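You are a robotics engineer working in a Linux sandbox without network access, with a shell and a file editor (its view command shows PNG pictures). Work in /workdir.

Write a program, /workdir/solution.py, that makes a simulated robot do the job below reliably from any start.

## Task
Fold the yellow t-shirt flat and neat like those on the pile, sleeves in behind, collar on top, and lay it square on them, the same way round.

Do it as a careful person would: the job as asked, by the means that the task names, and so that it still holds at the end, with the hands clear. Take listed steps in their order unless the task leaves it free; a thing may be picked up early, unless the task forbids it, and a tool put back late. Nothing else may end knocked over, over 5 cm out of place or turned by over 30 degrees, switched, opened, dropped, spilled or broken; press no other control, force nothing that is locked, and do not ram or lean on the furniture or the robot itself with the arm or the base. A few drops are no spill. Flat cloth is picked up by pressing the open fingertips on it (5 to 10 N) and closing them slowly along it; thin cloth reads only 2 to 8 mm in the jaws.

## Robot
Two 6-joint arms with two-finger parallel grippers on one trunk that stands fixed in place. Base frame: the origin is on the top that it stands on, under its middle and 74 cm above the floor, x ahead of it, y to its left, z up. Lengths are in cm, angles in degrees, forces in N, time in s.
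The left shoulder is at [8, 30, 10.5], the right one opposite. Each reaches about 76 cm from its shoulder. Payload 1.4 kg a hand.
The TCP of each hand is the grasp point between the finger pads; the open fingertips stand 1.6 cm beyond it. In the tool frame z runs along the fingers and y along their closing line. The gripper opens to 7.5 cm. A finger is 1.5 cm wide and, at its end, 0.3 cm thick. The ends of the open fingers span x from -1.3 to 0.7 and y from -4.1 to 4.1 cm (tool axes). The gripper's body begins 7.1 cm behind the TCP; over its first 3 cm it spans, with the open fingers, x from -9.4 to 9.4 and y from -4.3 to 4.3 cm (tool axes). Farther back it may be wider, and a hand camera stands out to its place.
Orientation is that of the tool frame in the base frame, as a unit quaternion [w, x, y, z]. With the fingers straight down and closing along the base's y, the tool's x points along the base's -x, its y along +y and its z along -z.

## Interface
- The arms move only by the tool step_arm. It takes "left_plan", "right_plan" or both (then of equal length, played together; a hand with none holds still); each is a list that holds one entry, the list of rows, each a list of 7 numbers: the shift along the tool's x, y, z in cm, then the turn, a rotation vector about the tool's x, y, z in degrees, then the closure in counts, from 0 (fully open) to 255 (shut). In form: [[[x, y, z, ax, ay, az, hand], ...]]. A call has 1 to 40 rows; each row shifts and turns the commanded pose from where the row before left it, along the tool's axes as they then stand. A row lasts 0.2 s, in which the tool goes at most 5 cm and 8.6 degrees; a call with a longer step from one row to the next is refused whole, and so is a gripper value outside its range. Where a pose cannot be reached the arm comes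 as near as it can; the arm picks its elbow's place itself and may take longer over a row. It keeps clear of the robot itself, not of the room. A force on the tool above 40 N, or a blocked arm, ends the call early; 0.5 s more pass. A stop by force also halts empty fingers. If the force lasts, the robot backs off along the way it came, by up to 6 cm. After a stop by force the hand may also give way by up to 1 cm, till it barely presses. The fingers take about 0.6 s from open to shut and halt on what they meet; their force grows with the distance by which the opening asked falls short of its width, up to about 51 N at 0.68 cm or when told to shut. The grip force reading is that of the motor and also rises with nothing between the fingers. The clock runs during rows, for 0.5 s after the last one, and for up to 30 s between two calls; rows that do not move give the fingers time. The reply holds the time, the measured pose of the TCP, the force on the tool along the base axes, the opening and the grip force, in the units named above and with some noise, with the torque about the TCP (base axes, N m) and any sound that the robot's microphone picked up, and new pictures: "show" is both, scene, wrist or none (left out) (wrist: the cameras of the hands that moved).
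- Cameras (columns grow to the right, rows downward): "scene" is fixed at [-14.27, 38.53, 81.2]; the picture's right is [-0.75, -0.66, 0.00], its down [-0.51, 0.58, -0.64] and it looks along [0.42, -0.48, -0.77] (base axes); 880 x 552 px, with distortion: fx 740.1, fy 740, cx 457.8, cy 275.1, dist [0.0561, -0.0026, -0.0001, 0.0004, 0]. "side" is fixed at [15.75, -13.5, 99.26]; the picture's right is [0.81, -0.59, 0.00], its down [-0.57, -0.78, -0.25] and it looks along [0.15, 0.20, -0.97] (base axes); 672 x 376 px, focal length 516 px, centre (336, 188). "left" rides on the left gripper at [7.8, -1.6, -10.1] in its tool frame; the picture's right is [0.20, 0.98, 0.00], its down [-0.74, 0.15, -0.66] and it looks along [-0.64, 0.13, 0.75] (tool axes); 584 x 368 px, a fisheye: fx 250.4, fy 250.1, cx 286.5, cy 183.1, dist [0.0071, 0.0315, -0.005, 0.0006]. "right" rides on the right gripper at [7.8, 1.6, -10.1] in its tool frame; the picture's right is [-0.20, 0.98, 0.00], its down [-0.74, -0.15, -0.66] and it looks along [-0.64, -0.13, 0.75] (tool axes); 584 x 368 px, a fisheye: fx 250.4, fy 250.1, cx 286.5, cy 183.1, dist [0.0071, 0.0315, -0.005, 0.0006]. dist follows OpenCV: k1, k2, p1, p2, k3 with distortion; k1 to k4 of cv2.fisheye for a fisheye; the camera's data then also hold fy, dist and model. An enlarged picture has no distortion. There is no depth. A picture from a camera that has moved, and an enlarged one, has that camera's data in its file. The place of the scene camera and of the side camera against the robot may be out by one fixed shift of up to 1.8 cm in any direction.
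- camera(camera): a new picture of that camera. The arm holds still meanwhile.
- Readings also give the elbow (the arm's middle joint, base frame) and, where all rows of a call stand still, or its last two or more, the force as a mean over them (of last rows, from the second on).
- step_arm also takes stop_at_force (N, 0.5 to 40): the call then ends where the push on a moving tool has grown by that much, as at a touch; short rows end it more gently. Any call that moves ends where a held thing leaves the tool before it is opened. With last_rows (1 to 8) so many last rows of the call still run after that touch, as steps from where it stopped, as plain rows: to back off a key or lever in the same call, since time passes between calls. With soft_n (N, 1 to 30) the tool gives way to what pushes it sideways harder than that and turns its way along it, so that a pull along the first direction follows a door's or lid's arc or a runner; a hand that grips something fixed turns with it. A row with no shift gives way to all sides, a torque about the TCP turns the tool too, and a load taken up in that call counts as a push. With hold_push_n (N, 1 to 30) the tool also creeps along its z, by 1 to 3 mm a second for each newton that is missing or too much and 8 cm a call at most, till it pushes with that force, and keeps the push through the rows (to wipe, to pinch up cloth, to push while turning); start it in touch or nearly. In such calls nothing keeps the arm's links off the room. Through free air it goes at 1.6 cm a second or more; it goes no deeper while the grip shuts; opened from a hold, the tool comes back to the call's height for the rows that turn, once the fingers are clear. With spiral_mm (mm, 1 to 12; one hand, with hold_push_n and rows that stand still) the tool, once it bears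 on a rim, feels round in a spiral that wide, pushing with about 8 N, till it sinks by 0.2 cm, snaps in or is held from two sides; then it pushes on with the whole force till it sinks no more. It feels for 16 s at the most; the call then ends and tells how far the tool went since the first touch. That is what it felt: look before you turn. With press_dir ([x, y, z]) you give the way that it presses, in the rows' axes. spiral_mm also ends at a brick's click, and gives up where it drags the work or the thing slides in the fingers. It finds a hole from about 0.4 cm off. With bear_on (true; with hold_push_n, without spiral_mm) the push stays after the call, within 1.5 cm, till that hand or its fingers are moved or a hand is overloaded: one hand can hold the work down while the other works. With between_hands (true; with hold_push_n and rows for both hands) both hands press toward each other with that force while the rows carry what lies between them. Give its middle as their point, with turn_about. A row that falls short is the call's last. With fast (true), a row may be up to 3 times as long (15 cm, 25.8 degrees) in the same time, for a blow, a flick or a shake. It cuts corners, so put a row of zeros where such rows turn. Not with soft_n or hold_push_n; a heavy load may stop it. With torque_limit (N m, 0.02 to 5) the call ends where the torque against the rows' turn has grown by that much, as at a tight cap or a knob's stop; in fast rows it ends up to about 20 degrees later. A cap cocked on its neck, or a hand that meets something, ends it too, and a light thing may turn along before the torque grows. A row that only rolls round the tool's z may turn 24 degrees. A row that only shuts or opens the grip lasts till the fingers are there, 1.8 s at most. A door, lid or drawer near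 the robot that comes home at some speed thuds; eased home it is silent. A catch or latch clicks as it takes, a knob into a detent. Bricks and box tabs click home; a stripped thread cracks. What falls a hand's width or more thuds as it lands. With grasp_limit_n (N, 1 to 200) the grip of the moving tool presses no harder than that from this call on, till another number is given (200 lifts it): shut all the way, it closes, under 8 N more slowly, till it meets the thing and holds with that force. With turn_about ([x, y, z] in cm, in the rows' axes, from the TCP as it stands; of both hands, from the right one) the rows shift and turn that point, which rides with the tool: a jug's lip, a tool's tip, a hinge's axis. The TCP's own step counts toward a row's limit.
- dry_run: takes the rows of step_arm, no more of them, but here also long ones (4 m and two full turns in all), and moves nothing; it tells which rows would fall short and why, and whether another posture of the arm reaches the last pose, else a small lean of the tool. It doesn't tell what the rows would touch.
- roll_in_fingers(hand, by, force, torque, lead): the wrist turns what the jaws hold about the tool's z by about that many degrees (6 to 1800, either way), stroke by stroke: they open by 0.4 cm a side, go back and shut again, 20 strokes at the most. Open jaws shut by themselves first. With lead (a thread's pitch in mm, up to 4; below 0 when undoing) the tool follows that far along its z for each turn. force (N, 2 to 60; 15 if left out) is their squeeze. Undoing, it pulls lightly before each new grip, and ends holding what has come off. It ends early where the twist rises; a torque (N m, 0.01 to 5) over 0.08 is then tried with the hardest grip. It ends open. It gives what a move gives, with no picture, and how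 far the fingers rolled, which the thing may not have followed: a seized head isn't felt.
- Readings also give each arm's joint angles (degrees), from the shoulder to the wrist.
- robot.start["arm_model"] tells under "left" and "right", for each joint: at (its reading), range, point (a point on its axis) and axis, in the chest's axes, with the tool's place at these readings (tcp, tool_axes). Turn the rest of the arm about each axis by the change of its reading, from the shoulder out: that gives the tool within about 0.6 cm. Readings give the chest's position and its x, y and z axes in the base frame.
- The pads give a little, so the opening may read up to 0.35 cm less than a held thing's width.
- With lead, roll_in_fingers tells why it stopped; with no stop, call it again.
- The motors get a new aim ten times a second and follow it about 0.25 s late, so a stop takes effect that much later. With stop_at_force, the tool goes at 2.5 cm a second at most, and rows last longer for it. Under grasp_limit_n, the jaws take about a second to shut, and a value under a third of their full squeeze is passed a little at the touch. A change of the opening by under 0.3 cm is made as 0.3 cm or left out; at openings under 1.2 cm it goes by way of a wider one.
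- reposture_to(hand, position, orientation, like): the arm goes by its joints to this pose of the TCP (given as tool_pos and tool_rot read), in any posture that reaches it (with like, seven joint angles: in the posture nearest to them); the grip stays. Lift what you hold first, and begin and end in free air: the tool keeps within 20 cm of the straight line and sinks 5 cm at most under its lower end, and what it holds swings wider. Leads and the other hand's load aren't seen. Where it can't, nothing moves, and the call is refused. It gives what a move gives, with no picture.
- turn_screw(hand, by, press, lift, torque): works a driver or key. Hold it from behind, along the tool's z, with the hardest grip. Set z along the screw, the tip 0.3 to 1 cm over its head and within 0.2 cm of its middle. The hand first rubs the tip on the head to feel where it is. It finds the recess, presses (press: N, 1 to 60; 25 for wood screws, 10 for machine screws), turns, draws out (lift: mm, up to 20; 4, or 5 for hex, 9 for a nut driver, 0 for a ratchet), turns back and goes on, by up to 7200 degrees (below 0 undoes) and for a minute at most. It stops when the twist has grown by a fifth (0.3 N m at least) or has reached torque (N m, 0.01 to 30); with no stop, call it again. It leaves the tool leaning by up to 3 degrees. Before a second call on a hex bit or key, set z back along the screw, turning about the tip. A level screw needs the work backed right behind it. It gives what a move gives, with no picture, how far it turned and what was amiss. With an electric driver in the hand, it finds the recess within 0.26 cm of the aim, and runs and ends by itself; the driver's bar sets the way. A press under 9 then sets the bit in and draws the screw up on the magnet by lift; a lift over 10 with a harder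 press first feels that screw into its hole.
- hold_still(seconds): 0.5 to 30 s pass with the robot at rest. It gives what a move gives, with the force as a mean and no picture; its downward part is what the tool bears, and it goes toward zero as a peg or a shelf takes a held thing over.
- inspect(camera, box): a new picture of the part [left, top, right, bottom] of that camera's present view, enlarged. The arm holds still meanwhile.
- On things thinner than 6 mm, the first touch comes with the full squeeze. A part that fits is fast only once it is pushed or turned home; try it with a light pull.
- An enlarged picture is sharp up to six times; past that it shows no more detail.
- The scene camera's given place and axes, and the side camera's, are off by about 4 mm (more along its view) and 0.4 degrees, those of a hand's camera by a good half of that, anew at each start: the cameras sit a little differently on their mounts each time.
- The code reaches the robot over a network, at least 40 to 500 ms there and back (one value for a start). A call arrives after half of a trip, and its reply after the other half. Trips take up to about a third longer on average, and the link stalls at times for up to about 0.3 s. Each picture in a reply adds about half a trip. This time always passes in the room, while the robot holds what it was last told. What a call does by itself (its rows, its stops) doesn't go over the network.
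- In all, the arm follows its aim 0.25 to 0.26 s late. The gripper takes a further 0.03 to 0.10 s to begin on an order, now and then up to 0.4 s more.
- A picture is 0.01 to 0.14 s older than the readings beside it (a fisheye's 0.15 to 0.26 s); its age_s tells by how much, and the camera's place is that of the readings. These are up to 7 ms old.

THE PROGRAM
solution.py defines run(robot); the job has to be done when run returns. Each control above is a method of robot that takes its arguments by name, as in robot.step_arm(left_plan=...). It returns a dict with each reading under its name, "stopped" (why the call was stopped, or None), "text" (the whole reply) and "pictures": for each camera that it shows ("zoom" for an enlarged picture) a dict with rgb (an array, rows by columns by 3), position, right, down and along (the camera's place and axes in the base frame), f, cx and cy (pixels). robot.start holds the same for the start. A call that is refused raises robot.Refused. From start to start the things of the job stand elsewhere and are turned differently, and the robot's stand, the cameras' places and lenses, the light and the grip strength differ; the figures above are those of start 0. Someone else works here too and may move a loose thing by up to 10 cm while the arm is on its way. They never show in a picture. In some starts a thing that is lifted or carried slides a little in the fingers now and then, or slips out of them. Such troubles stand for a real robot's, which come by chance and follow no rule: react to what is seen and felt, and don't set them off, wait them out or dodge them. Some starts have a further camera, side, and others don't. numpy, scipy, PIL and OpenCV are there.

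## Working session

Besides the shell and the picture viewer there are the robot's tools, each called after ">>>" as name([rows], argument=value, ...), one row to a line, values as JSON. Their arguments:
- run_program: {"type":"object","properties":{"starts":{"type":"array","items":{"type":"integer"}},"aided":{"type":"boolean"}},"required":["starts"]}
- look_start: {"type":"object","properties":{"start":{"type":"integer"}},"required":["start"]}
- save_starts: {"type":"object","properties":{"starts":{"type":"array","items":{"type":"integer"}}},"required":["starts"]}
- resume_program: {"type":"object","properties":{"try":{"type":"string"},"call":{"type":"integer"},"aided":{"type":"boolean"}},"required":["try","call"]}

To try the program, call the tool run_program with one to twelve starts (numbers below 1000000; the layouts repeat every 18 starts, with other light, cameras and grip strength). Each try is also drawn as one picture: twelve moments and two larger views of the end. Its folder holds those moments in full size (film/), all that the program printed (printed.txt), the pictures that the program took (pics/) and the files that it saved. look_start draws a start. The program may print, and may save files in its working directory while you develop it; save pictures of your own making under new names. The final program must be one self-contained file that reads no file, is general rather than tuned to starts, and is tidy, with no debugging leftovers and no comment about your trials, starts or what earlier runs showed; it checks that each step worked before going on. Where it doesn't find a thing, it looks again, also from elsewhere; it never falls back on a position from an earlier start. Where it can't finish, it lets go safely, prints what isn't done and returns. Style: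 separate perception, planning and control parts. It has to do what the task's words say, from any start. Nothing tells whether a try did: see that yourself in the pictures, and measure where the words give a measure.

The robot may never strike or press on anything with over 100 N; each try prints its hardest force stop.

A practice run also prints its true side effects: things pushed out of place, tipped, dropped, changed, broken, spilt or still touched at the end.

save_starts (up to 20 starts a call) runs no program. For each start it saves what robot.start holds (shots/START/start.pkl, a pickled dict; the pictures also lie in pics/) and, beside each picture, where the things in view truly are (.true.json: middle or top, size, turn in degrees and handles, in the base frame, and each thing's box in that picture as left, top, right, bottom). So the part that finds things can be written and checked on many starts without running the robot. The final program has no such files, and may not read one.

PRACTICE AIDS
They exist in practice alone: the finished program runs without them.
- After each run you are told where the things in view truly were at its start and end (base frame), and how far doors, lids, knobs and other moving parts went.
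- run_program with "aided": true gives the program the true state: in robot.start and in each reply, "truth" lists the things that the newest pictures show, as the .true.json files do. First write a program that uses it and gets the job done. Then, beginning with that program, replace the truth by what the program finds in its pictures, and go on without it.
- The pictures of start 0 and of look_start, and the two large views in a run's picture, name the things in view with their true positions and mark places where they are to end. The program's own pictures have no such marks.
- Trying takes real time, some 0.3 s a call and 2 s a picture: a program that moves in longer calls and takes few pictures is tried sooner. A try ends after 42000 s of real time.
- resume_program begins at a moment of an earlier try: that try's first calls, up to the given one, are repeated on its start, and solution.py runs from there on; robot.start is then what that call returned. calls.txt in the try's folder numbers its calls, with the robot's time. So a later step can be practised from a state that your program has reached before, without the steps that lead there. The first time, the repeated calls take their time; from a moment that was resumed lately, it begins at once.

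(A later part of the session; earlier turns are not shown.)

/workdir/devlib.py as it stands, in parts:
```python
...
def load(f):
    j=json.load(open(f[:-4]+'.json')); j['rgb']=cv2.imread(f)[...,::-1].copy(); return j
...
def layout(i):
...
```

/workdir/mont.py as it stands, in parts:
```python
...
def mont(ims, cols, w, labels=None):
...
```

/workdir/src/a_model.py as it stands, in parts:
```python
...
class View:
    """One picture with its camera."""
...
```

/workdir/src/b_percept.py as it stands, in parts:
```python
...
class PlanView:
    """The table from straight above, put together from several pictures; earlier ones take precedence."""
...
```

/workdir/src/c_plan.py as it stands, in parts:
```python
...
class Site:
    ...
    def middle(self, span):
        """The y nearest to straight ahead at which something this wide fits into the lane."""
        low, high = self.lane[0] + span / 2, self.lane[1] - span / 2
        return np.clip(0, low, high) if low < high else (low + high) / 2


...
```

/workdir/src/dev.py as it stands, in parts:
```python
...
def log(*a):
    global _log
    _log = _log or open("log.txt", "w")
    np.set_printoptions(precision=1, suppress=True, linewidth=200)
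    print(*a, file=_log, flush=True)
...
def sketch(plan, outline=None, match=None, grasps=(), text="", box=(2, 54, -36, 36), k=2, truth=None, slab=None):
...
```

```bash
cd /workdir && cat exp/base.py exp/lib.py exp/a.py; cat ed.py devlib.py fake.py show.sh mont.py stages.py
```

```text
def resumed_job(robot):
    import pickle
    cv2.setNumThreads(1)
    log("start keys", list(robot.start), list(robot.start.get("pictures", {})))
    if "arm_model" not in robot.start: robot.start["arm_model"] = pickle.load(open("/workdir/shots/0/start.pkl", "rb"))["arm_model"]
    pics = {}
    for c in ("side", "scene", "left"):
        r = robot.camera(camera=c); log_truth(r); pics[c] = r["pictures"][c]
    robot.start["pictures"] = pics
    job = Job(robot)
    job.pile = true_pile()
    for h in HANDS:
        a = Aim(np.array([31.0, SIDE[h] * 42.0, 14.0]), SIDE[h] * -10.0, gap=4.5); R = orient(job.arms.chains[h], a.vector()[None])[0][0]
        job.arms.aim[h], job.arms.sent[h] = a, (a.pos - R @ TIP_IN_TOOL, R)
    job.site = Site(find_table(job.eyes.first), job.pile)
    job.postures = Postures(job.arms.chains, job.site)
    return job
def look(job, direction, text, z=1.0):
    plan = job.eyes.plan(z); outline = find_shirt(plan, job.site.table); slab = fit_slab(outline, direction)
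    keep(plan, outline, slab=slab, text=text, box=(2, 54, round(slab.middle()[1]) - 30, round(slab.middle()[1]) + 30))
    return slab
def try_number():
    n = os.path.basename(os.getcwd()).split("_")[0]
    return int(n) if n.isdigit() else int(os.environ.get("TRY", 0))
def halve(job, strip, course, inset=0.3, cams=("scene", "left")):
    c = strip.length / 2 + 0.9
    middle = strip.place([c, 0])
    grasps = line_grasps(strip.place([[c, strip.width / 2 - inset], [c, inset - strip.width / 2]]))
    best = None
    for hands in (HANDS, HANDS[::-1]):
        cost, aims = job.postures.for_pinch(dict(zip(hands, grasps)), twist_cost=2.0)
        parts = [[job.postures.splayed({h: a.carried(middle, at_height(strip.place([c + x, 0]), z), 0) for h, a in aims.items()}) for x, z in part] for part in course]
        cost += sum(k for part in parts for k, _ in part)
        log(hands, cost, [[(np.round(k), *(np.round(a.lean[0]) for a in p.values())) for k, p in part] for part in parts])
        if best is None or cost < best[0]: best = cost, aims, parts
    job.pinch(best[1])
    for part in best[2]:
        job.arms.move(*(Leg(p, 14) for _, p in part))
        for cam in cams: job.eyes.view(cam)
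    job.let_go(HANDS, 1.0 * heading(strip.angle))
    return look(job, strip.angle, "packet", 1.6)
def press_turn(job, packet, place, angle, z=0.9):
    turn = wrapped(angle - packet.angle)
    hand = "left" if packet.middle()[1] > 0 else "right"; ch = job.arms.chains[hand]
    yaw = ch.bearing(packet.middle()) - turn / 2
    a = {hand: Aim(at_height(packet.middle(), z), yaw, gap=7.5)}
    b = {hand: Aim(at_height(place, z), yaw + turn, gap=7.5)}
    job.approach({hand: a[hand].raised(1.5)}, 7)
    job.arms.move(Leg(job.pressed(a), seconds=0.6), Leg(job.pressed(a)))
    job.eyes.view(hand)
    job.arms.move(Leg(job.pressed(b), 10, seconds=abs(turn) / 40), Leg(job.pressed(b), seconds=0.4))
    job.eyes.view(hand)
    job.rest([hand], [Leg({hand: b[hand].raised(6)}, 20)])
    return look(job, angle, "turned", 1.6)
def drag(job, packet, hand="left", slant=8, depth=3.0, gap=5.0, high=8.0):
    side, pile = 1, job.pile
    def aim(slab, inside, z, gap, slant=slant, width=packet.width):
        yaw = wrapped(slab.angle, 180)
        return {hand: Aim(at_height(slab.place([slab.length / 2, side * (width / 2 - inside)]), z), yaw, tuple(-slant * heading(slab.angle + side * 90)), gap)}
    grip = depth - gap / 2
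    job.approach(aim(packet, grip, 2.0, gap), 7)
    job.eyes.view(hand)
    z = gap / 2 * np.sin(np.radians(slant))
    a = job.pressed(aim(packet, grip, z, gap)); s = job.pressed(aim(packet, grip, z, 0))
    job.arms.move(Leg(a, seconds=0.6), Leg(a), Leg(s), Leg(s), Leg(aim(packet, grip, 2.5, 0), seconds=0.4))
    job.eyes.view(hand)
    job.check_grip([hand])
    job.arms.move(Leg(aim(pile, 24, high, 0, 30), 12))
    job.eyes.view(hand); job.eyes.view("scene")
    job.arms.move(Leg(aim(pile, 12, high, 0, 30), 10))
    job.eyes.view(hand); job.eyes.view("side")
    job.arms.move(Leg(aim(pile, depth, PILE_HEIGHT + 1.2, 0, 40), 8))
    job.eyes.view(hand)
    job.let_go([hand], 1.5 * heading(pile.angle + side * 90))
    job.look_down(hand, pile.middle(), PILE_HEIGHT)
def halve1(job, strip, course, gap=6.0, cams=("scene", "left")):
    c = strip.length / 2 + 0.9
    middle = strip.place([c, 0])
    cost, aims = job.postures.for_pinch({"left": Grasp(middle, strip.angle, gap)}, twist_cost=4.0)
    job.pinch(aims)
    for part in course:
        job.arms.move(*(Leg({h: a.carried(middle, at_height(strip.place([c + x, 0]), z), 0) for h, a in aims.items()}, 14) for x, z in part))
        for cam in cams: job.eyes.view(cam)
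    job.let_go(["left"], 1.0 * heading(strip.angle))
    return look(job, strip.angle, "packet", 1.6)
def halve2(job, strip, course, inset, gap, cams=("scene",), more=0.9, drift=1.0):
    c = strip.length / 2 + more
    middle = strip.place([c, 0])
    grasps = [Grasp(strip.place([c, s * (strip.width / 2 - inset)]), strip.angle, gap) for s in (1, -1)]
    best = None
    for hands in (HANDS, HANDS[::-1]):
        cost, aims = job.postures.for_pinch(dict(zip(hands, grasps)), twist_cost=3.0)
        if not aims: continue
        parts = [[job.postures.splayed({h: a.carried(middle, at_height(strip.place([c + x, y]), z), t) for h, a in aims.items()}) for x, y, z, t in part] for part in course]
        cost += sum(k for part in parts for k, _ in part)
        log(hands, cost, [a.vector() for a in aims.values()], [np.array([(k, *(length(np.array(a.lean)) for a in p.values())) for k, p in part]).round().tolist() for part in parts])
        if best is None or cost < best[0]: best = cost, aims, parts
    job.pinch(best[1])
    for part in best[2]:
        job.arms.move(*(Leg(p, 16) for _, p in part))
        for cam in cams: job.eyes.view(cam)
    a = strip.angle + course[-1][-1][3]
    job.let_go(HANDS, drift * heading(a))
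    return look(job, a, "packet", 1.6)
def over_pile(job, hand, yaw):
    pile = job.pile; ch = job.arms.chains[hand]
    b = ch.bearing(pile.middle())
    a = {hand: Aim(at_height(pile.middle() - 3 * heading(b + 90), 19), b + 90, tuple(-25 * heading(b + 90)), gap=7.5)}
    job.travel(a, after=[Leg(a)]); job.eyes.view(hand)
def carry(job, packet, hand="left", deep=6.5, slant=6, twist=0, end_slant=30, shift=1.0):
    pile, ch = job.pile, job.arms.chains[hand]
    goal = replace(packet, origin=pile.place([(pile.length - packet.length) / 2, 0]), angle=pile.angle)
    b0, b1 = ch.bearing(packet.origin), ch.bearing(goal.place([deep, 0]))
    q = min((90, -90), key=lambda q: max(abs(wrapped(packet.angle + q - b0)), abs(wrapped(goal.angle + q - b1))))
    def aim(slab, b, x, z, gap=0.0, slant=slant):
        yaw = b + wrapped(slab.angle + q - b) + twist
        return {hand: Aim(at_height(slab.place([x, packet.collar * 0.3]), z), yaw, tuple(slant * heading(slab.angle + twist)), gap)}
    A = lambda *a: aim(packet, b0, *a); B = lambda *a: aim(goal, b1, *a)
    gap = min(deep + 1.0, 7.5); x0 = deep - gap / 2; x1 = x0 + shift * gap / 2
    job.approach(A(x0, 2.0, gap), 7)
    job.arms.move(Leg(job.pressed(A(x0, 0.4, gap)), seconds=0.6))
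    job.eyes.view(hand)
    job.arms.move(Leg(job.pressed(A(x1, 0.5)), seconds=0.8), Leg(job.pressed(A(x1, 0.5))), Leg(A(x1, 3), seconds=0.4))
    job.eyes.view(hand)
    job.check_grip([hand])
    L = packet.length; hang = L - deep
    job.arms.move(Leg(A(deep + 3, 10), 14), Leg(A(deep + 9, hang - 1, 0, 0), 14), Leg(A(L - 2, hang + 7, 0, 0), 14))
    job.eyes.view("scene"); job.eyes.view(hand)
    job.arms.move(*(replace(leg, speed=20, seconds=1.8) for leg in job.postures.route(job.arms.aim, B(L - 1, PILE_HEIGHT + hang + 3, 0, 0))))
    job.eyes.view("scene"); job.eyes.view(hand)
    job.arms.move(*(Leg(B(L - 1 - (hang - 1) * np.sin(np.radians(t)), PILE_HEIGHT + 1.2 + (hang - 2) * np.cos(np.radians(t)), 0, end_slant * t / 90), 12) for t in (0, 25, 50, 70, 90)))
    job.eyes.view(hand)
    job.arms.move(Leg(B(deep - 3, PILE_HEIGHT + 3, 6, end_slant), seconds=0.6), Leg(B(-3, PILE_HEIGHT + 1.5, 6, end_slant / 2), 10), Leg(B(-3, PILE_HEIGHT + 8, 6, 0), 20))
    job.eyes.view(hand)
    over_pile(job, hand, 0)
    job.eyes.view("scene")
def run(robot):
    job = resumed_job(robot)
    strip = look(job, 90.0, "strip")
    top = np.array([-2.0, 8.0]); d = heading(-50)
    at = lambda s, z: (*(top + s * d), z, -50)
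    course = [[(0, 0, 8, 0), (0, 0, 14, -5), (0, 1, 20, -25), at(0, 20.5)], [at(2, 18), at(8, 14), at(13, 10), at(17, 6), at(20, 2.0)]]
    packet = halve2(job, strip, course, 3.6, 6.0, ("scene",), -0.6, 2.0)
    carry(job, packet, deep=7.0)
def ed(f,*pairs):
    f='/workdir/src/'+{'a':'a_model.py','b':'b_percept.py','c':'c_plan.py','d':'d_control.py'}.get(f,f); s=open(f).read()
    for a,b in zip(pairs[::2],pairs[1::2]):
        assert s.count(a)==1,(s.count(a),a); s=s.replace(a,b)
    open(f,'w').write(s)
import json,cv2,pickle,glob,sys,os,time,numpy as np
for _f in sorted(glob.glob('/workdir/src/[a-d]_*.py')): exec(compile(open(_f).read(),_f,'exec'))
if os.path.exists('/workdir/src/dev.py'): exec(open('/workdir/src/dev.py').read())
from mont import mont
np.set_printoptions(precision=1,suppress=True,linewidth=200)
def load(f):
    j=json.load(open(f[:-4]+'.json')); j['rgb']=cv2.imread(f)[...,::-1].copy(); return j
def shot(s): return pickle.load(open(f'/workdir/shots/{s}/start.pkl','rb'))
def truth(i):
    T=[json.load(open(f)) for f in glob.glob(f'/workdir/shots/{i}/pics/*.true.json')]
    return [t for j in T for t in (j if isinstance(j,list) else j.get('things',j))]
def layout(i):
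    st=shot(i); t=[t for t in truth(i) if 'teal' in t['name']][0]
    a=t['yaw']-90; pile=Slab(np.array(t['centre'][:2])-FOLDED_LENGTH/2*heading(a),a)
    ch={h:Chain(h,st['arm_model'][h],np.array(st['chest position'])) for h in HANDS}
    f=f'/workdir/tmp/edges{i}.json'
    if not os.path.exists(f):
        class R: start=st
        arms=Arms(R); json.dump([float(v) for v in find_table(Eyes(R,arms).first)],open(f,'w'))
    site=Site(json.load(open(f)),pile)
    return pile,site,Postures(ch,site)
"""Kinematic stand-in: fake.py START scenario,scenario,...  (one scenario per release)"""
import pickle,sys,os,numpy as np, importlib.util, cv2
from scipy.spatial.transform import Rotation as Rot
import glob,json
def truth(i):
    T=[json.load(open(f)) for f in glob.glob(f'/workdir/shots/{i}/pics/*.true.json')]
    return [t for j in T for t in (j if isinstance(j,list) else j.get('things',j))]
class Done(BaseException): pass
class Fake:
    class Refused(Exception): pass
    def __init__(s,i,m,scen):
        s.start=pickle.load(open(f'/workdir/shots/{i}/start.pkl','rb')); s.s=dict(s.start); s.start['truth']=truth(i); s.m=m; s.scen=scen; s.k=0; s.shut=False; s.i=i
        s.ch={h:m.Chain(h,s.start['arm_model'][h],np.array(s.start['chest position'])) for h in m.HANDS}
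    def step_arm(s,**k):
        m=s.m; B={}
        n=max(len(k[h+'_plan'][0]) for h in m.HANDS if h+'_plan' in k)
        for h in m.HANDS:
            rows=k[h+'_plan'][0] if h+'_plan' in k else [[0]*7]*n; assert len(rows)==n<=40
            q=s.s[h+'_tool_rot'];R=Rot.from_quat(list(q[1:])+[q[0]]);p=np.array(s.s[h+'_tool_pos']); P=[];Rs=[]
            f=3 if k.get('fast') else 1
            for r in rows:
                assert np.linalg.norm(r[:3])<=5*f and np.linalg.norm(r[3:6])<=8.6*f,r
                p=p+R.apply(r[:3]);R=R*Rot.from_rotvec(r[3:6],degrees=True); P.append(p+R.apply(m.TIP_IN_TOOL)); Rs.append(R.as_matrix())
            P,Rs=np.array(P),np.array(Rs); c=s.ch[h]; B[h]=c.balls(P,Rs); sl=c.slack(P,Rs); cl=c.clearance(B[h])
            if sl.min()<0: print('t',s.s['time'],h,'REACH',P[sl.argmin()].round(),sl.min().round())
            if np.nanmin(cl)<1: print('t',s.s['time'],h,'STAND',P[np.nanargmin(cl)].round(),np.nanmin(cl).round(1))
            if np.nanmax(B[h][...,0]+c.radii)>56: print('t',s.s['time'],h,'WALL',np.nanmax(B[h][...,0]+c.radii).round(1))
            if h+'_plan' in k:
                q=R.as_quat(); s.s[h+'_tool_rot']=[q[3],*q[:3]]; s.s[h+'_tool_pos']=list(p); s.s[h+'_width']=max(.4,7.5*(1-r[6]/255))
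        d=(np.linalg.norm(B['left'][:,:,None]-B['right'][:,None],axis=-1)-c.radii-c.radii[:,None]).min((1,2))
        if np.nanmin(d)<1: print('t',s.s['time'],'ARMS row',np.nanargmin(d),np.nanmin(d).round(1))
        shut=min(s.s['left_width'],s.s['right_width'])<1
        if shut: s.last=(getattr(s,'last',[0,0])[1],(np.array(s.s['left_tool_pos'])+s.s['right_tool_pos'])[:2]/2)
        if s.shut and not shut: s.k+=1
        s.shut=shut
        s.s['time']=round(s.s['time']+.2*n+.6,1)
        return dict(s.s)
    def hold_still(s,seconds): return dict(s.s)
    def camera(s,camera):
        m=s.m
        if s.k>=len(s.scen): raise Done
        sc=s.scen[s.k]; pic=dict(s.s['pictures'][camera])
        if sc!='heap' and camera not in m.HANDS:
            im=pic['rgb'].copy(); v=m.View(pic); rng=np.random.default_rng(s.i*100+s.k)
            poly=lambda P,c: cv2.fillPoly(im,[np.rint(v.project(m.at_height(P,0))*16).astype(np.int32)],c,shift=4)
            poly([[10,-33],[44,-33],[44,30],[10,30],[10,19],[6.5,19],[6.5,-19],[10,-19]],(80,120,170))
            if sc.endswith('.npz'):
                z=np.load(sc); H,W=im.shape[:2]; P=v.on_plane(np.moveaxis(np.indices((H,W))[::-1],0,-1).astype(float),0.4); im=m.on_grid(z['rgb'],P)
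            else:
                a=(90 if s.i%2 else -90)+rng.uniform(-1,1)*(25 if sc in('up','down') else 4); c=np.array([31 if sc=='strip' else 28,-3])+rng.uniform(-2,2,2)
                if sc=='pack': a=m.angle_of(s.last[1]-s.last[0]); c=s.last[1]
                T=lambda P: c+m.turned(np.array(P)-m.PATTERN.MIDDLE,a); P=m.PATTERN.points.copy()
                if sc in('strip','pack'): P[:,1]=np.clip(P[:,1],-9.5,9.5)
                if sc=='pack': P[:,0]=np.minimum(P[:,0],23)
                poly(T(P),(210,170,40))
                if sc!='down': poly(T([[12,0],[20,4],[20,-4]]),(220,220,220))
            pic['rgb']=im
        return dict(pictures={camera:pic},text='',stopped=None,truth=s.start['truth'])
    def inspect(s,camera,box): return dict(s.s,pictures={'zoom':s.camera(camera)['pictures'][camera]})
if __name__=='__main__':
    sp=importlib.util.spec_from_file_location('solution','/workdir/solution.py'); m=importlib.util.module_from_spec(sp); sys.modules['solution']=m; sp.loader.exec_module(m)
    d=f'/workdir/tmp/fake_start{sys.argv[1]}'; os.makedirs(d,exist_ok=True); os.chdir(d)
    try: m.run(Fake(int(sys.argv[1]),m,sys.argv[2].split(',')))
    except Done: print('scenarios used up')
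# show.sh RUN [cols w] : compact log and montage of a resumed try
d=$(ls -d runs/$1_*); grep -vE "start keys|picture|^== " $d/log.txt | awk '/truth \[/{if(p)next;p=1} !/truth/{p=0} {print}' | sed -E 's/ +/ /g' | cut -c1-150
python mont.py tmp/a.jpg ${2:-4} ${3:-480} $(ls $d/pics/*.png | tail -n +6) $(ls $d/s??.jpg | tail -n +2)
import cv2, numpy as np, sys
def mont(ims, cols, w, labels=None):
    out=[]
    h=None
    for i,im in enumerate(ims):
        if h is None: h=int(im.shape[0]*w/im.shape[1])
        s=min(w/im.shape[1],h/im.shape[0])
        r=cv2.resize(im,(int(im.shape[1]*s),int(im.shape[0]*s)),interpolation=cv2.INTER_AREA)
        c=np.zeros((h,w,3),np.uint8); c[:r.shape[0],:r.shape[1]]=r if r.ndim==3 else r[...,None]
        if labels: cv2.putText(c,str(labels[i]),(4,16),0,0.5,(0,0,0),3); cv2.putText(c,str(labels[i]),(4,16),0,0.5,(255,255,255),1)
        out.append(c)
    while len(out)%cols: out.append(np.zeros_like(out[0]))
    return np.vstack([np.hstack(out[i:i+cols]) for i in range(0,len(out),cols)])
if __name__=='__main__':
    o,cols,w=sys.argv[1],int(sys.argv[2]),int(sys.argv[3])
    import os; fs=[f for f in sys.argv[4:] if os.path.exists(f)]
    cv2.imwrite(o,mont([cv2.imread(f) for f in fs],cols,w,['/'.join(f.split('/')[-3:]) for f in fs]))
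"""stages.py RUN regex cols w [starts]: montage of sketches whose note matches (first 3 each)"""
import sys,glob,re,cv2
from mont import mont
ims=[];L=[]
for d in sorted(glob.glob(f'runs/{sys.argv[1]}_*start*'),key=lambda d:int(d.split('start')[1].split('_')[0])):
    s=d.split('start')[1]
    if len(sys.argv)>5 and s not in sys.argv[5].split(','): continue
    k=0
    for l in open(d+'/log.txt'):
        if l.startswith('==') and re.search(sys.argv[2],l) and k<2:
            ims.append(cv2.imread(f'{d}/{l[3:6]}.jpg')); L.append(s+' '+l[3:6]); k+=1
cv2.imwrite('tmp/a.jpg',mont(ims,int(sys.argv[3]),int(sys.argv[4]),L),[1,90])
```

```bash
cd /workdir && bash show.sh 016 4 480 | tail -60; cat runs/016_start26/calls.txt | tail -30 | cut -c1-100
```

```text
 truth pile [29.6, 50.5, 3.1] 111.0
 truth [[34.4, 19.7, 0.2], [26.7, 20.8, 0.2], [37.2, -11.4, 0.1], [27.0, -14.2, 0.8]] neck [30.0, -22.0, 0.2] open 0.51 top 2.4
 slab [ 31. -22.7] 89.3 strip 42.9x17.4 tp-1.1 sk0.6 ov0.6 f0.97 c0.6
('left', 'right') 74.00160023404423 [array([26.2, -1.7, 0. , -0.7, 37.5, -0.5, 6. ]), array([ 36.4, -1.9, 0. , -0.7, -15. , 0.2, 6. ])] [[[6.0, 50.0, 
('right', 'left') inf [array([36.4, -1.9, 0. , -0.7, -7.5, 0.1, 6. ]), array([26.2, -1.7, 0. , -0.7, 45. , -0.6, 6. ])] [[[9.0, 20.0, 51.0], [12.0, 8.
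t=121.7 rows 8 sim 4.3 real 7 
 left aim [26.2 -1.7 2.5 -0.7 37.5 -0.5 6. ] err [-0.2 0.5 0.3] w 6.09 F [-1.7, 4.1, -0.5]
 right aim [ 36.4 -1.9 2.5 -0.7 -15. 0.2 6. ] err [ 0.2 -0.2 0.3] w 6.03 F [-4.5, -3.0, -1.1]
t=125.6 rows 7 sim 3.9 real 54 
 left aim [26.2 -1.7 3. -0.7 37.5 -0.5 0. ] err [ 0.2 -0.2 -0.5] w 0.55 F [-0.2, -0.8, -1.3]
 right aim [ 36.4 -1.9 3. -0.7 -15. 0.2 0. ] err [-0.1 -0.1 -0.6] w 0.53 F [4.5, 3.7, 1.0]
 truth [[35.1, 17.5, 0.2], [26.1, 17.3, 0.2], [37.8, -9.1, 0.1], [27.7, -12.4, 0.8]] neck [31.2, -19.9, 0.2] open 0.44 top 4.7
t=128.2 rows 10 sim 2.6 real 35 
 left aim [ 20. 0.2 20.5 -50.7 23.7 -29. 0. ] err [ 0.9 -1.2 0.2] w 0.55 F [0.1, -1.9, -1.5]
 right aim [ 26.5 -7.7 20.5 -50.7 -9.5 11.6 0. ] err [-0.2 0.2 0. ] w 0.51 F [0.2, 2.3, 0.8]
 truth [[27.1, -8.5, 0.2], [23.4, 4.1, 0.2], [24.1, -0.4, 3.3], [22.9, -3.4, 6.6]] neck [23.9, -7.8, 1.9] open 0.12 top 22.6
t=131.6 rows 12 sim 3.4 real 41 
 left aim [ 35.5 12.9 2. -50.7 27.5 -33.7 0. ] err [ 0.6 -0.6 1.6] w 0.55 F [-0.9, -1.4, 3.7]
 right aim [ 42. 5. 2. -50.7 -5.7 7. 0. ] err [-0.7 0.5 0.9] w 0.51 F [-5.2, -2.6, -1.0]
 truth [[28.9, -6.4, 0.7], [24.8, 6.7, 0.2], [25.7, 3.6, 1.6], [28.7, 2.9, 1.7]] neck [24.6, -1.6, 0.4] open 0.27 top 5.1
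t=135.4 rows 12 sim 3.8 real 25 
 left aim [ 31. 42. 14. -10. 0. 0. 4.5] err [-0.1 -0.2 0. ] w 4.47 F [-2.7, -1.3, -1.4]
 right aim [ 31. -42. 14. 10. 0. 0. 4.5] err [ 0.1 -0.1 -0.2] w 4.58 F [2.1, -1.2, 1.2]
 truth [[29.3, -6.5, 0.8], [24.8, 6.7, 0.1], [26.0, 3.7, 1.5], [28.9, 3.0, 1.5]] neck [25.3, -1.7, 0.3] open 0.29 top 4.7
 slab [25.1 -3.2] 46.5 packet 21.4x19.9 tp-2.2 sk2.6 ov1.5 f0.89 c1.6
t=137.8 rows 6 sim 2.4 real 1 
 left aim [ 27. -0.6 4.5 -43.5 4.1 4.4 7.5] err [-0.6 0.2 0.9] w 7.48 F [-0.3, 0.1, 0.5]
t=139.0 rows 3 sim 1.2 real 5 
 left aim [ 27. -0.6 -1.1 -43.5 4.1 4.4 7.5] err [-0.4 -0. 1.8] w 7.46 F [0.1, -0.7, 6.1]
 truth [[29.3, -6.5, 0.8], [24.8, 6.7, 0.1], [25.9, 3.7, 1.2], [28.9, 3.0, 1.0]] neck [25.4, -1.8, 0.0] open 0.29 top 4.4
t=141.3 rows 7 sim 2.3 real 27 
 left aim [ 29.6 2.2 3. -43.5 4.1 4.4 0. ] err [-0.4 0. -0.8] w 0.55 F [-1.1, -0.9, -2.0]
 truth [[29.5, -1.3, 1.5], [24.7, 6.3, 0.5], [27.5, 5.4, 3.1], [29.8, 4.2, 1.9]] neck [29.6, 2.6, 1.4] open 0.25 top 5.7
t=144.1 rows 10 sim 2.8 real 27 
 left aim [ 38.1 11.1 21.4 -43.5 0. 0. 0. ] err [ 0.1 -0.1 -1. ] w 0.55 F [0.8, -0.8, -2.1]
 truth [[37.0, 7.7, 20.5], [33.9, 10.3, 17.1], [35.8, 13.9, 19.7], [38.2, 12.4, 19.2]] neck [38.0, 10.7, 19.1] open 0.14 top 24.0
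t=148.8 rows 18 sim 4.7 real 45 
 left aim [ 38.5 54.4 21.6 -69. 0. 0. 0. ] err [ 0.3 0.2 -0.8] w 0.55 F [3.7, 2.7, 2.8]
 truth [[36.0, 49.6, 19.9], [34.0, 53.3, 17.8], [37.1, 55.9, 20.6], [38.8, 53.8, 19.5]] neck [38.0, 52.4, 19.0] open 0.13 top 23.7
t=152.1 rows 12 sim 3.3 real 41 
 left aim [ 26. 49.6 5.4 -69. 28. 10.8 0. ] err [-0.6 0. 0.8] w 0.53 F [-1.3, -3.2, 8.9]
 truth [[21.9, 43.4, 5.1], [20.8, 53.3, 4.3], [23.8, 50.5, 5.1], [25.8, 48.5, 4.5]] neck [24.7, 47.1, 4.3] open 0.25 top 8.6
t=154.2 rows 12 sim 2.1 real 26 left hand out of reach, approached as far as the arm can: row 7 (row 7: the arm would meet the robot's body; short by 
 left aim [ 16.7 46. 12.2 -69. 0. 0. 6. ] err [ 3.5 0.8 -5.3] w 6.03 F [-0.2, -0.5, 2.8]
 truth pile [29.7, 50.5, 3.1] 111.0
 truth [[21.3, 42.4, 5.0], [21.0, 53.6, 4.3], [24.2, 50.8, 5.7], [26.5, 48.9, 5.5]] neck [22.8, 46.5, 4.3] open 0.27 top 8.9
64 114.2 s camera
65 117.4 s step_arm
66 117.5 s camera
67 117.6 s camera
68 117.8 s camera
69 118.3 s camera
70 118.5 s camera
71 121.7 s step_arm
72 125.6 s step_arm
73 128.2 s step_arm
74 128.3 s camera
75 131.6 s step_arm
76 131.7 s camera
77 135.4 s step_arm
78 135.5 s camera
79 135.7 s camera
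80 137.8 s step_arm
81 139.0 s step_arm
82 139.1 s camera
83 141.3 s step_arm
84 141.4 s camera
85 144.1 s step_arm
86 144.2 s camera
87 144.4 s camera
88 148.8 s step_arm
89 148.9 s camera
90 149.0 s camera
91 152.1 s step_arm
92 152.2 s camera
93 154.2 s step_arm
```

View /workdir/tmp/a.jpg

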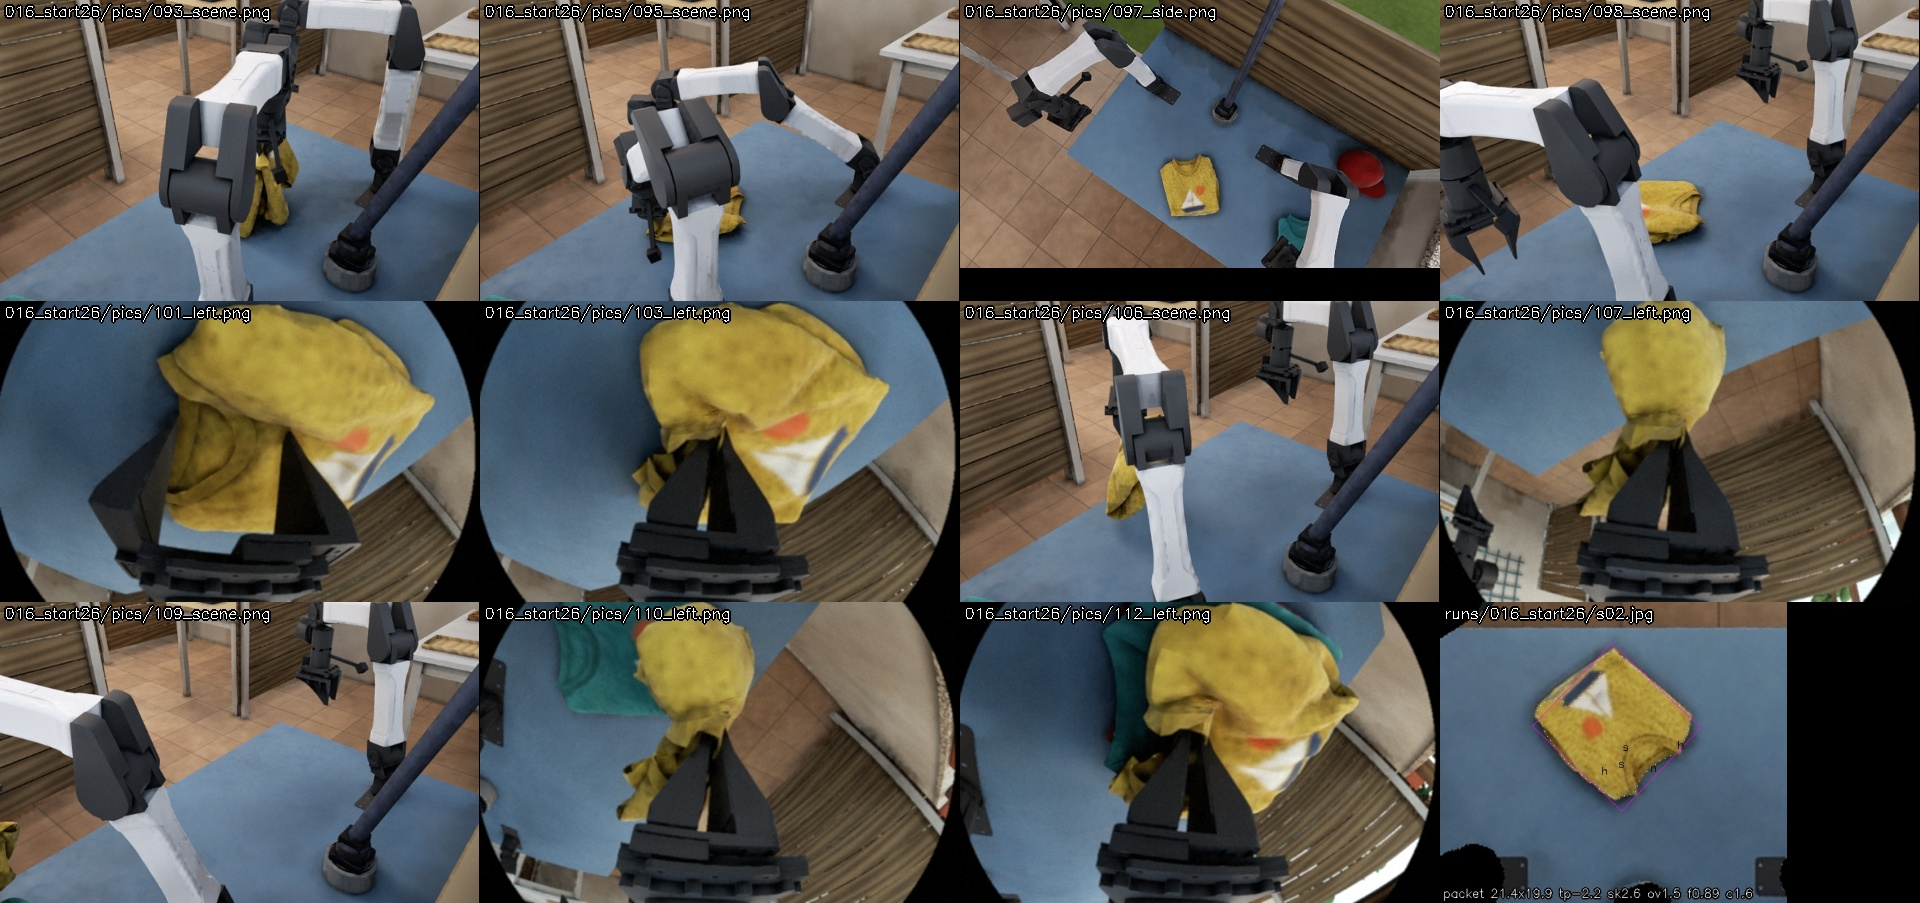

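```bash
cd /workdir && ls runs/010_start18/pics | head -30 | tr '\n' ' '; python mont.py tmp/a.jpg 4 440 $(for s in 18 19 21 25 27 29; do ls runs/010_start$s/pics/*{left,right}.png | sort | sed -n 3,6p; done)
```

```text
000_left.json 000_left.png 000_right.json 000_right.png 000_scene.json 000_scene.png 000_side.json 000_side.png 002_side.json 002_side.png 003_scene.json 003_scene.png 004_left.json 004_left.png 006_left.json 006_left.png 008_left.json 008_left.png 011_left.json 011_left.png 013_side.json 013_side.png 014_scene.json 014_scene.png 021_side.json 021_side.png 022_scene.json 022_scene.png 029_side.json 029_side.png 
```

View /workdir/tmp/a.jpg

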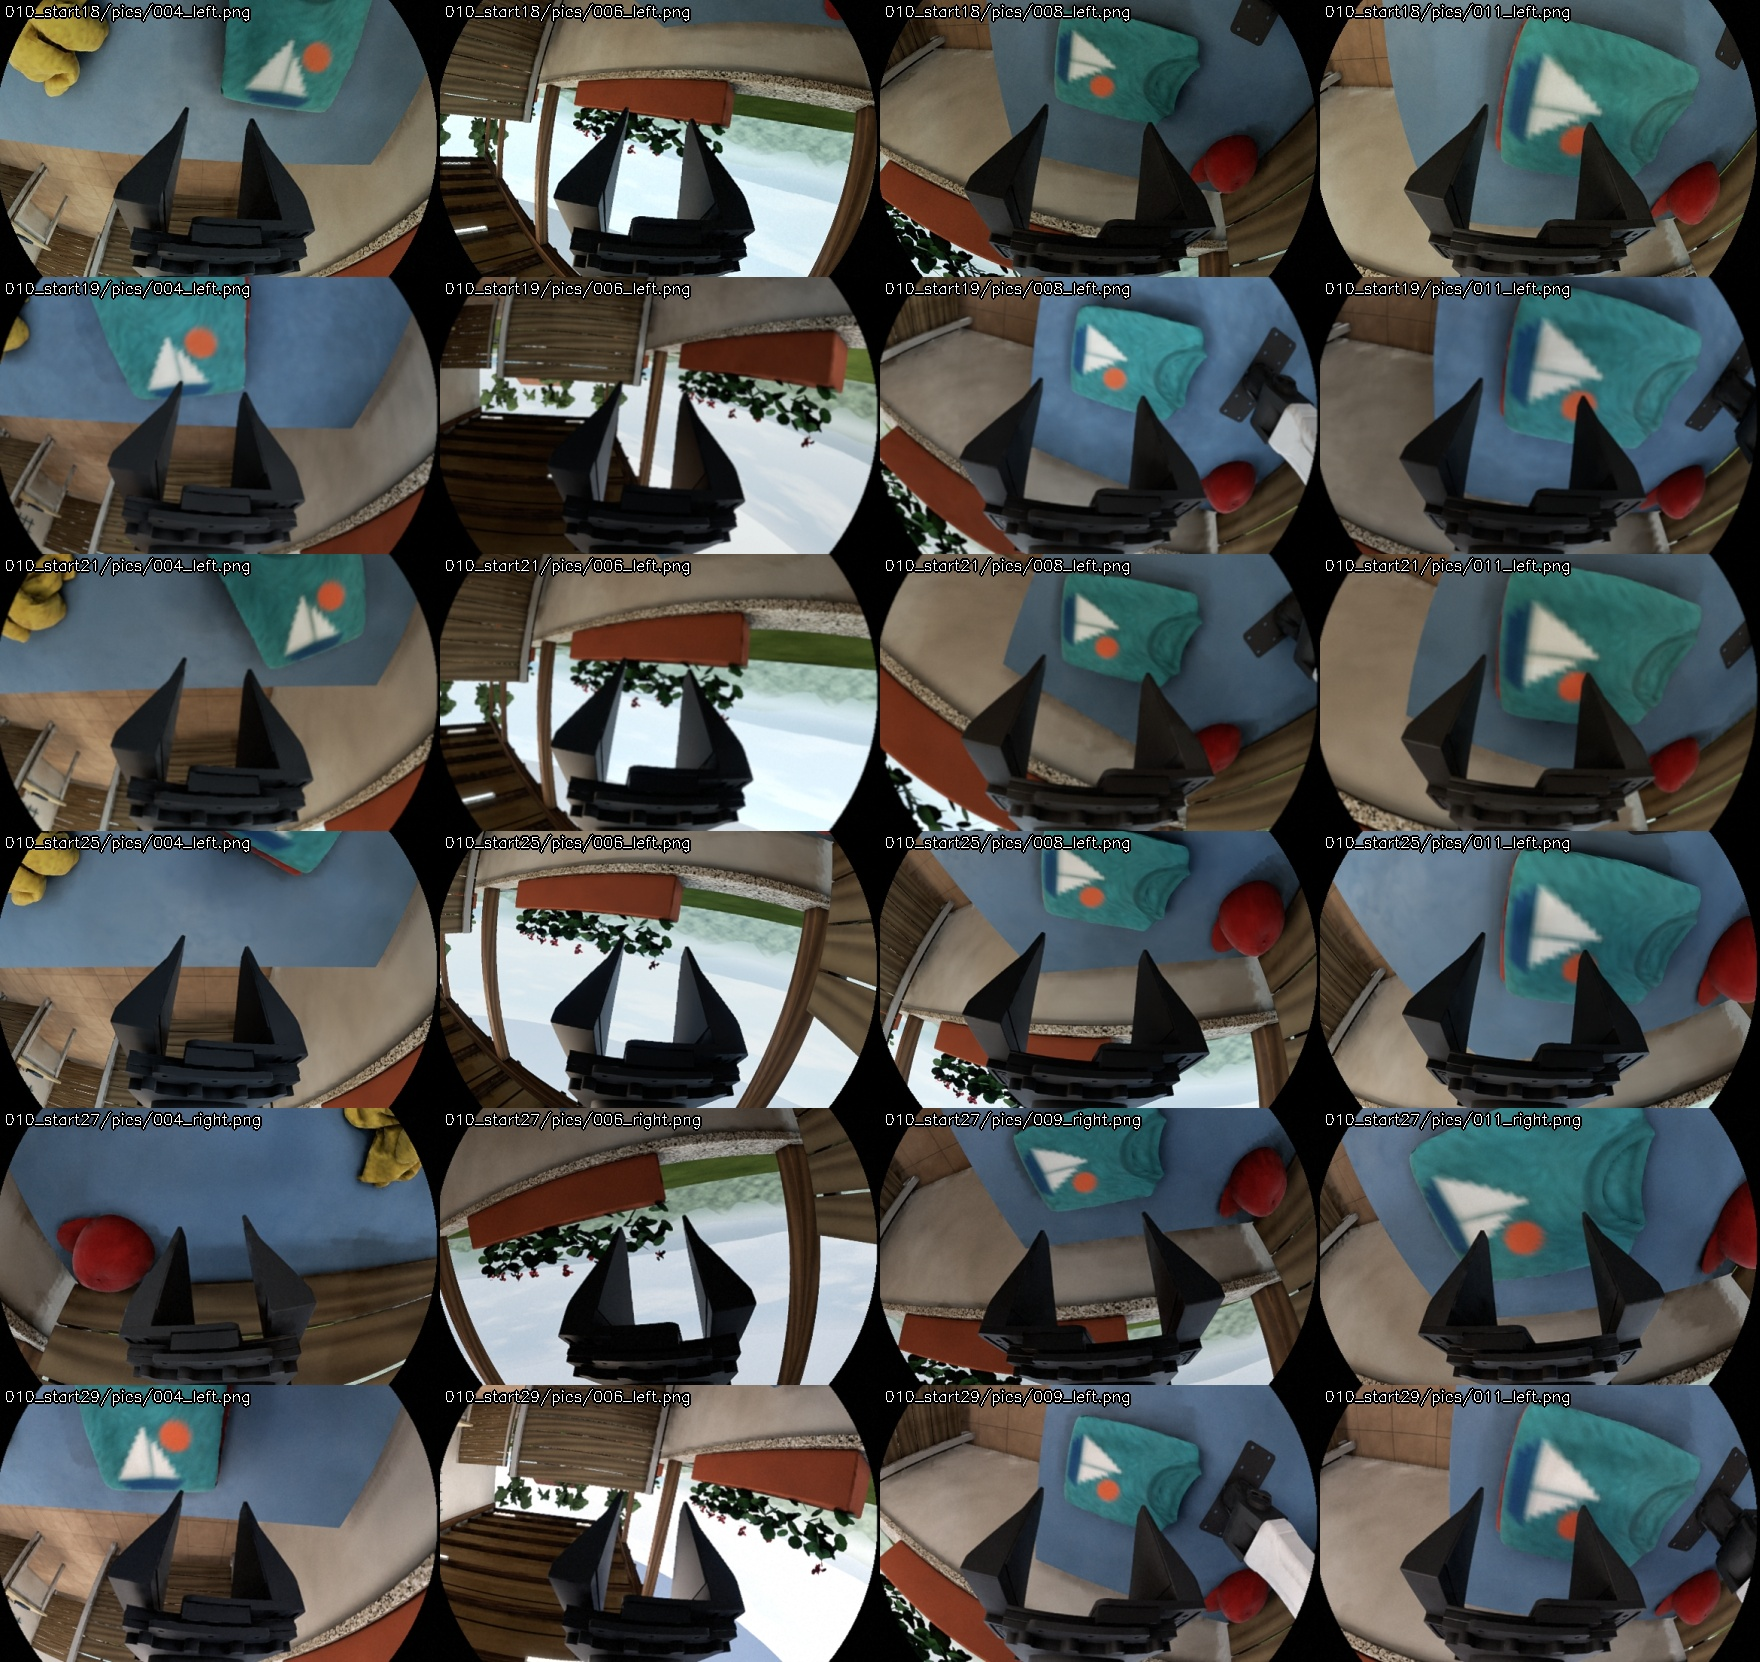

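```bash
cd /workdir && cp -r src tmp/src_ctx4 && cat > tmp/p1.py <<'E'
exec(open('devlib.py').read())
ims=[];L=[]
for s in range(18,30):
    pile,site,post=layout(s%18)
    l=[l for l in open(f'runs/010_start{s}/log.txt') if 'truth pile' in l]
    print(s,[x.strip() for x in l],pile.middle(),pile.angle)
    fs=sorted(glob.glob(f'runs/010_start{s}/pics/*left.png')+glob.glob(f'runs/010_start{s}/pics/*right.png'))[4:6]
    for f in fs:
        v=View(load(f)); plan=PlanView([v],[],3.4); c=np.rint(pile.middle())
        ims.append(sketch(plan,slab=pile,box=(c[0]-16,c[0]+16,c[1]-16,c[1]+16),k=2)); L.append(s)
cv2.imwrite('tmp/a.jpg',mont(ims,8,240,L))
print(json.load(open(f[:-4]+'.json')))
E
python tmp/p1.py
```

```text
18 ['truth pile [24.0, 51.3, 3.1] 87.0'] [24.  51.3] -3.0
19 ['truth pile [29.3, 37.1, 3.1] 97.0'] [29.3 37.1] 7.0
20 ['truth pile [22.6, 55.8, 3.1] 79.0'] [22.6 55.8] -11.0
21 ['truth pile [25.7, 53.1, 3.1] 115.0'] [25.7 53.1] 25.0
22 ['truth pile [29.6, 41.6, 3.1] 61.0'] [29.6 41.6] -29.0
23 ['truth pile [18.0, 56.5, 3.1] 82.0'] [18.  56.5] -8.0
24 ['truth pile [22.9, 51.5, 3.1] 111.0'] [22.9 51.5] 21.0
25 ['truth pile [14.0, 50.5, 3.1] 65.0'] [14.  50.5] -25.0
26 ['truth pile [29.6, 50.5, 3.1] 111.0'] [29.6 50.5] 21.0
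27 ['truth pile [7.5, -55.1, 3.1] -85.0'] [  7.5 -55.1] -175.0
28 ['truth pile [24.9, 44.8, 3.1] 93.0'] [24.9 44.8] 3.0
29 ['truth pile [26.5, 34.2, 3.1] 91.0'] [26.5 34.2] 1.0
{'position': [36.56, 25.57, 19.08], 'right': [-0.9746, -0.2242, -0.0053], 'down': [-0.1735, 0.7388, 0.6513], 'along': [-0.1421, 0.6355, -0.7589], 'f': 250.4, 'cx': 286.5, 'cy': 183.1, 'fy': 250.1, 'dist': [0.0071, 0.0315, -0.005, 0.0006], 'model': 'fisheye', 'age_s': 0.19}
```

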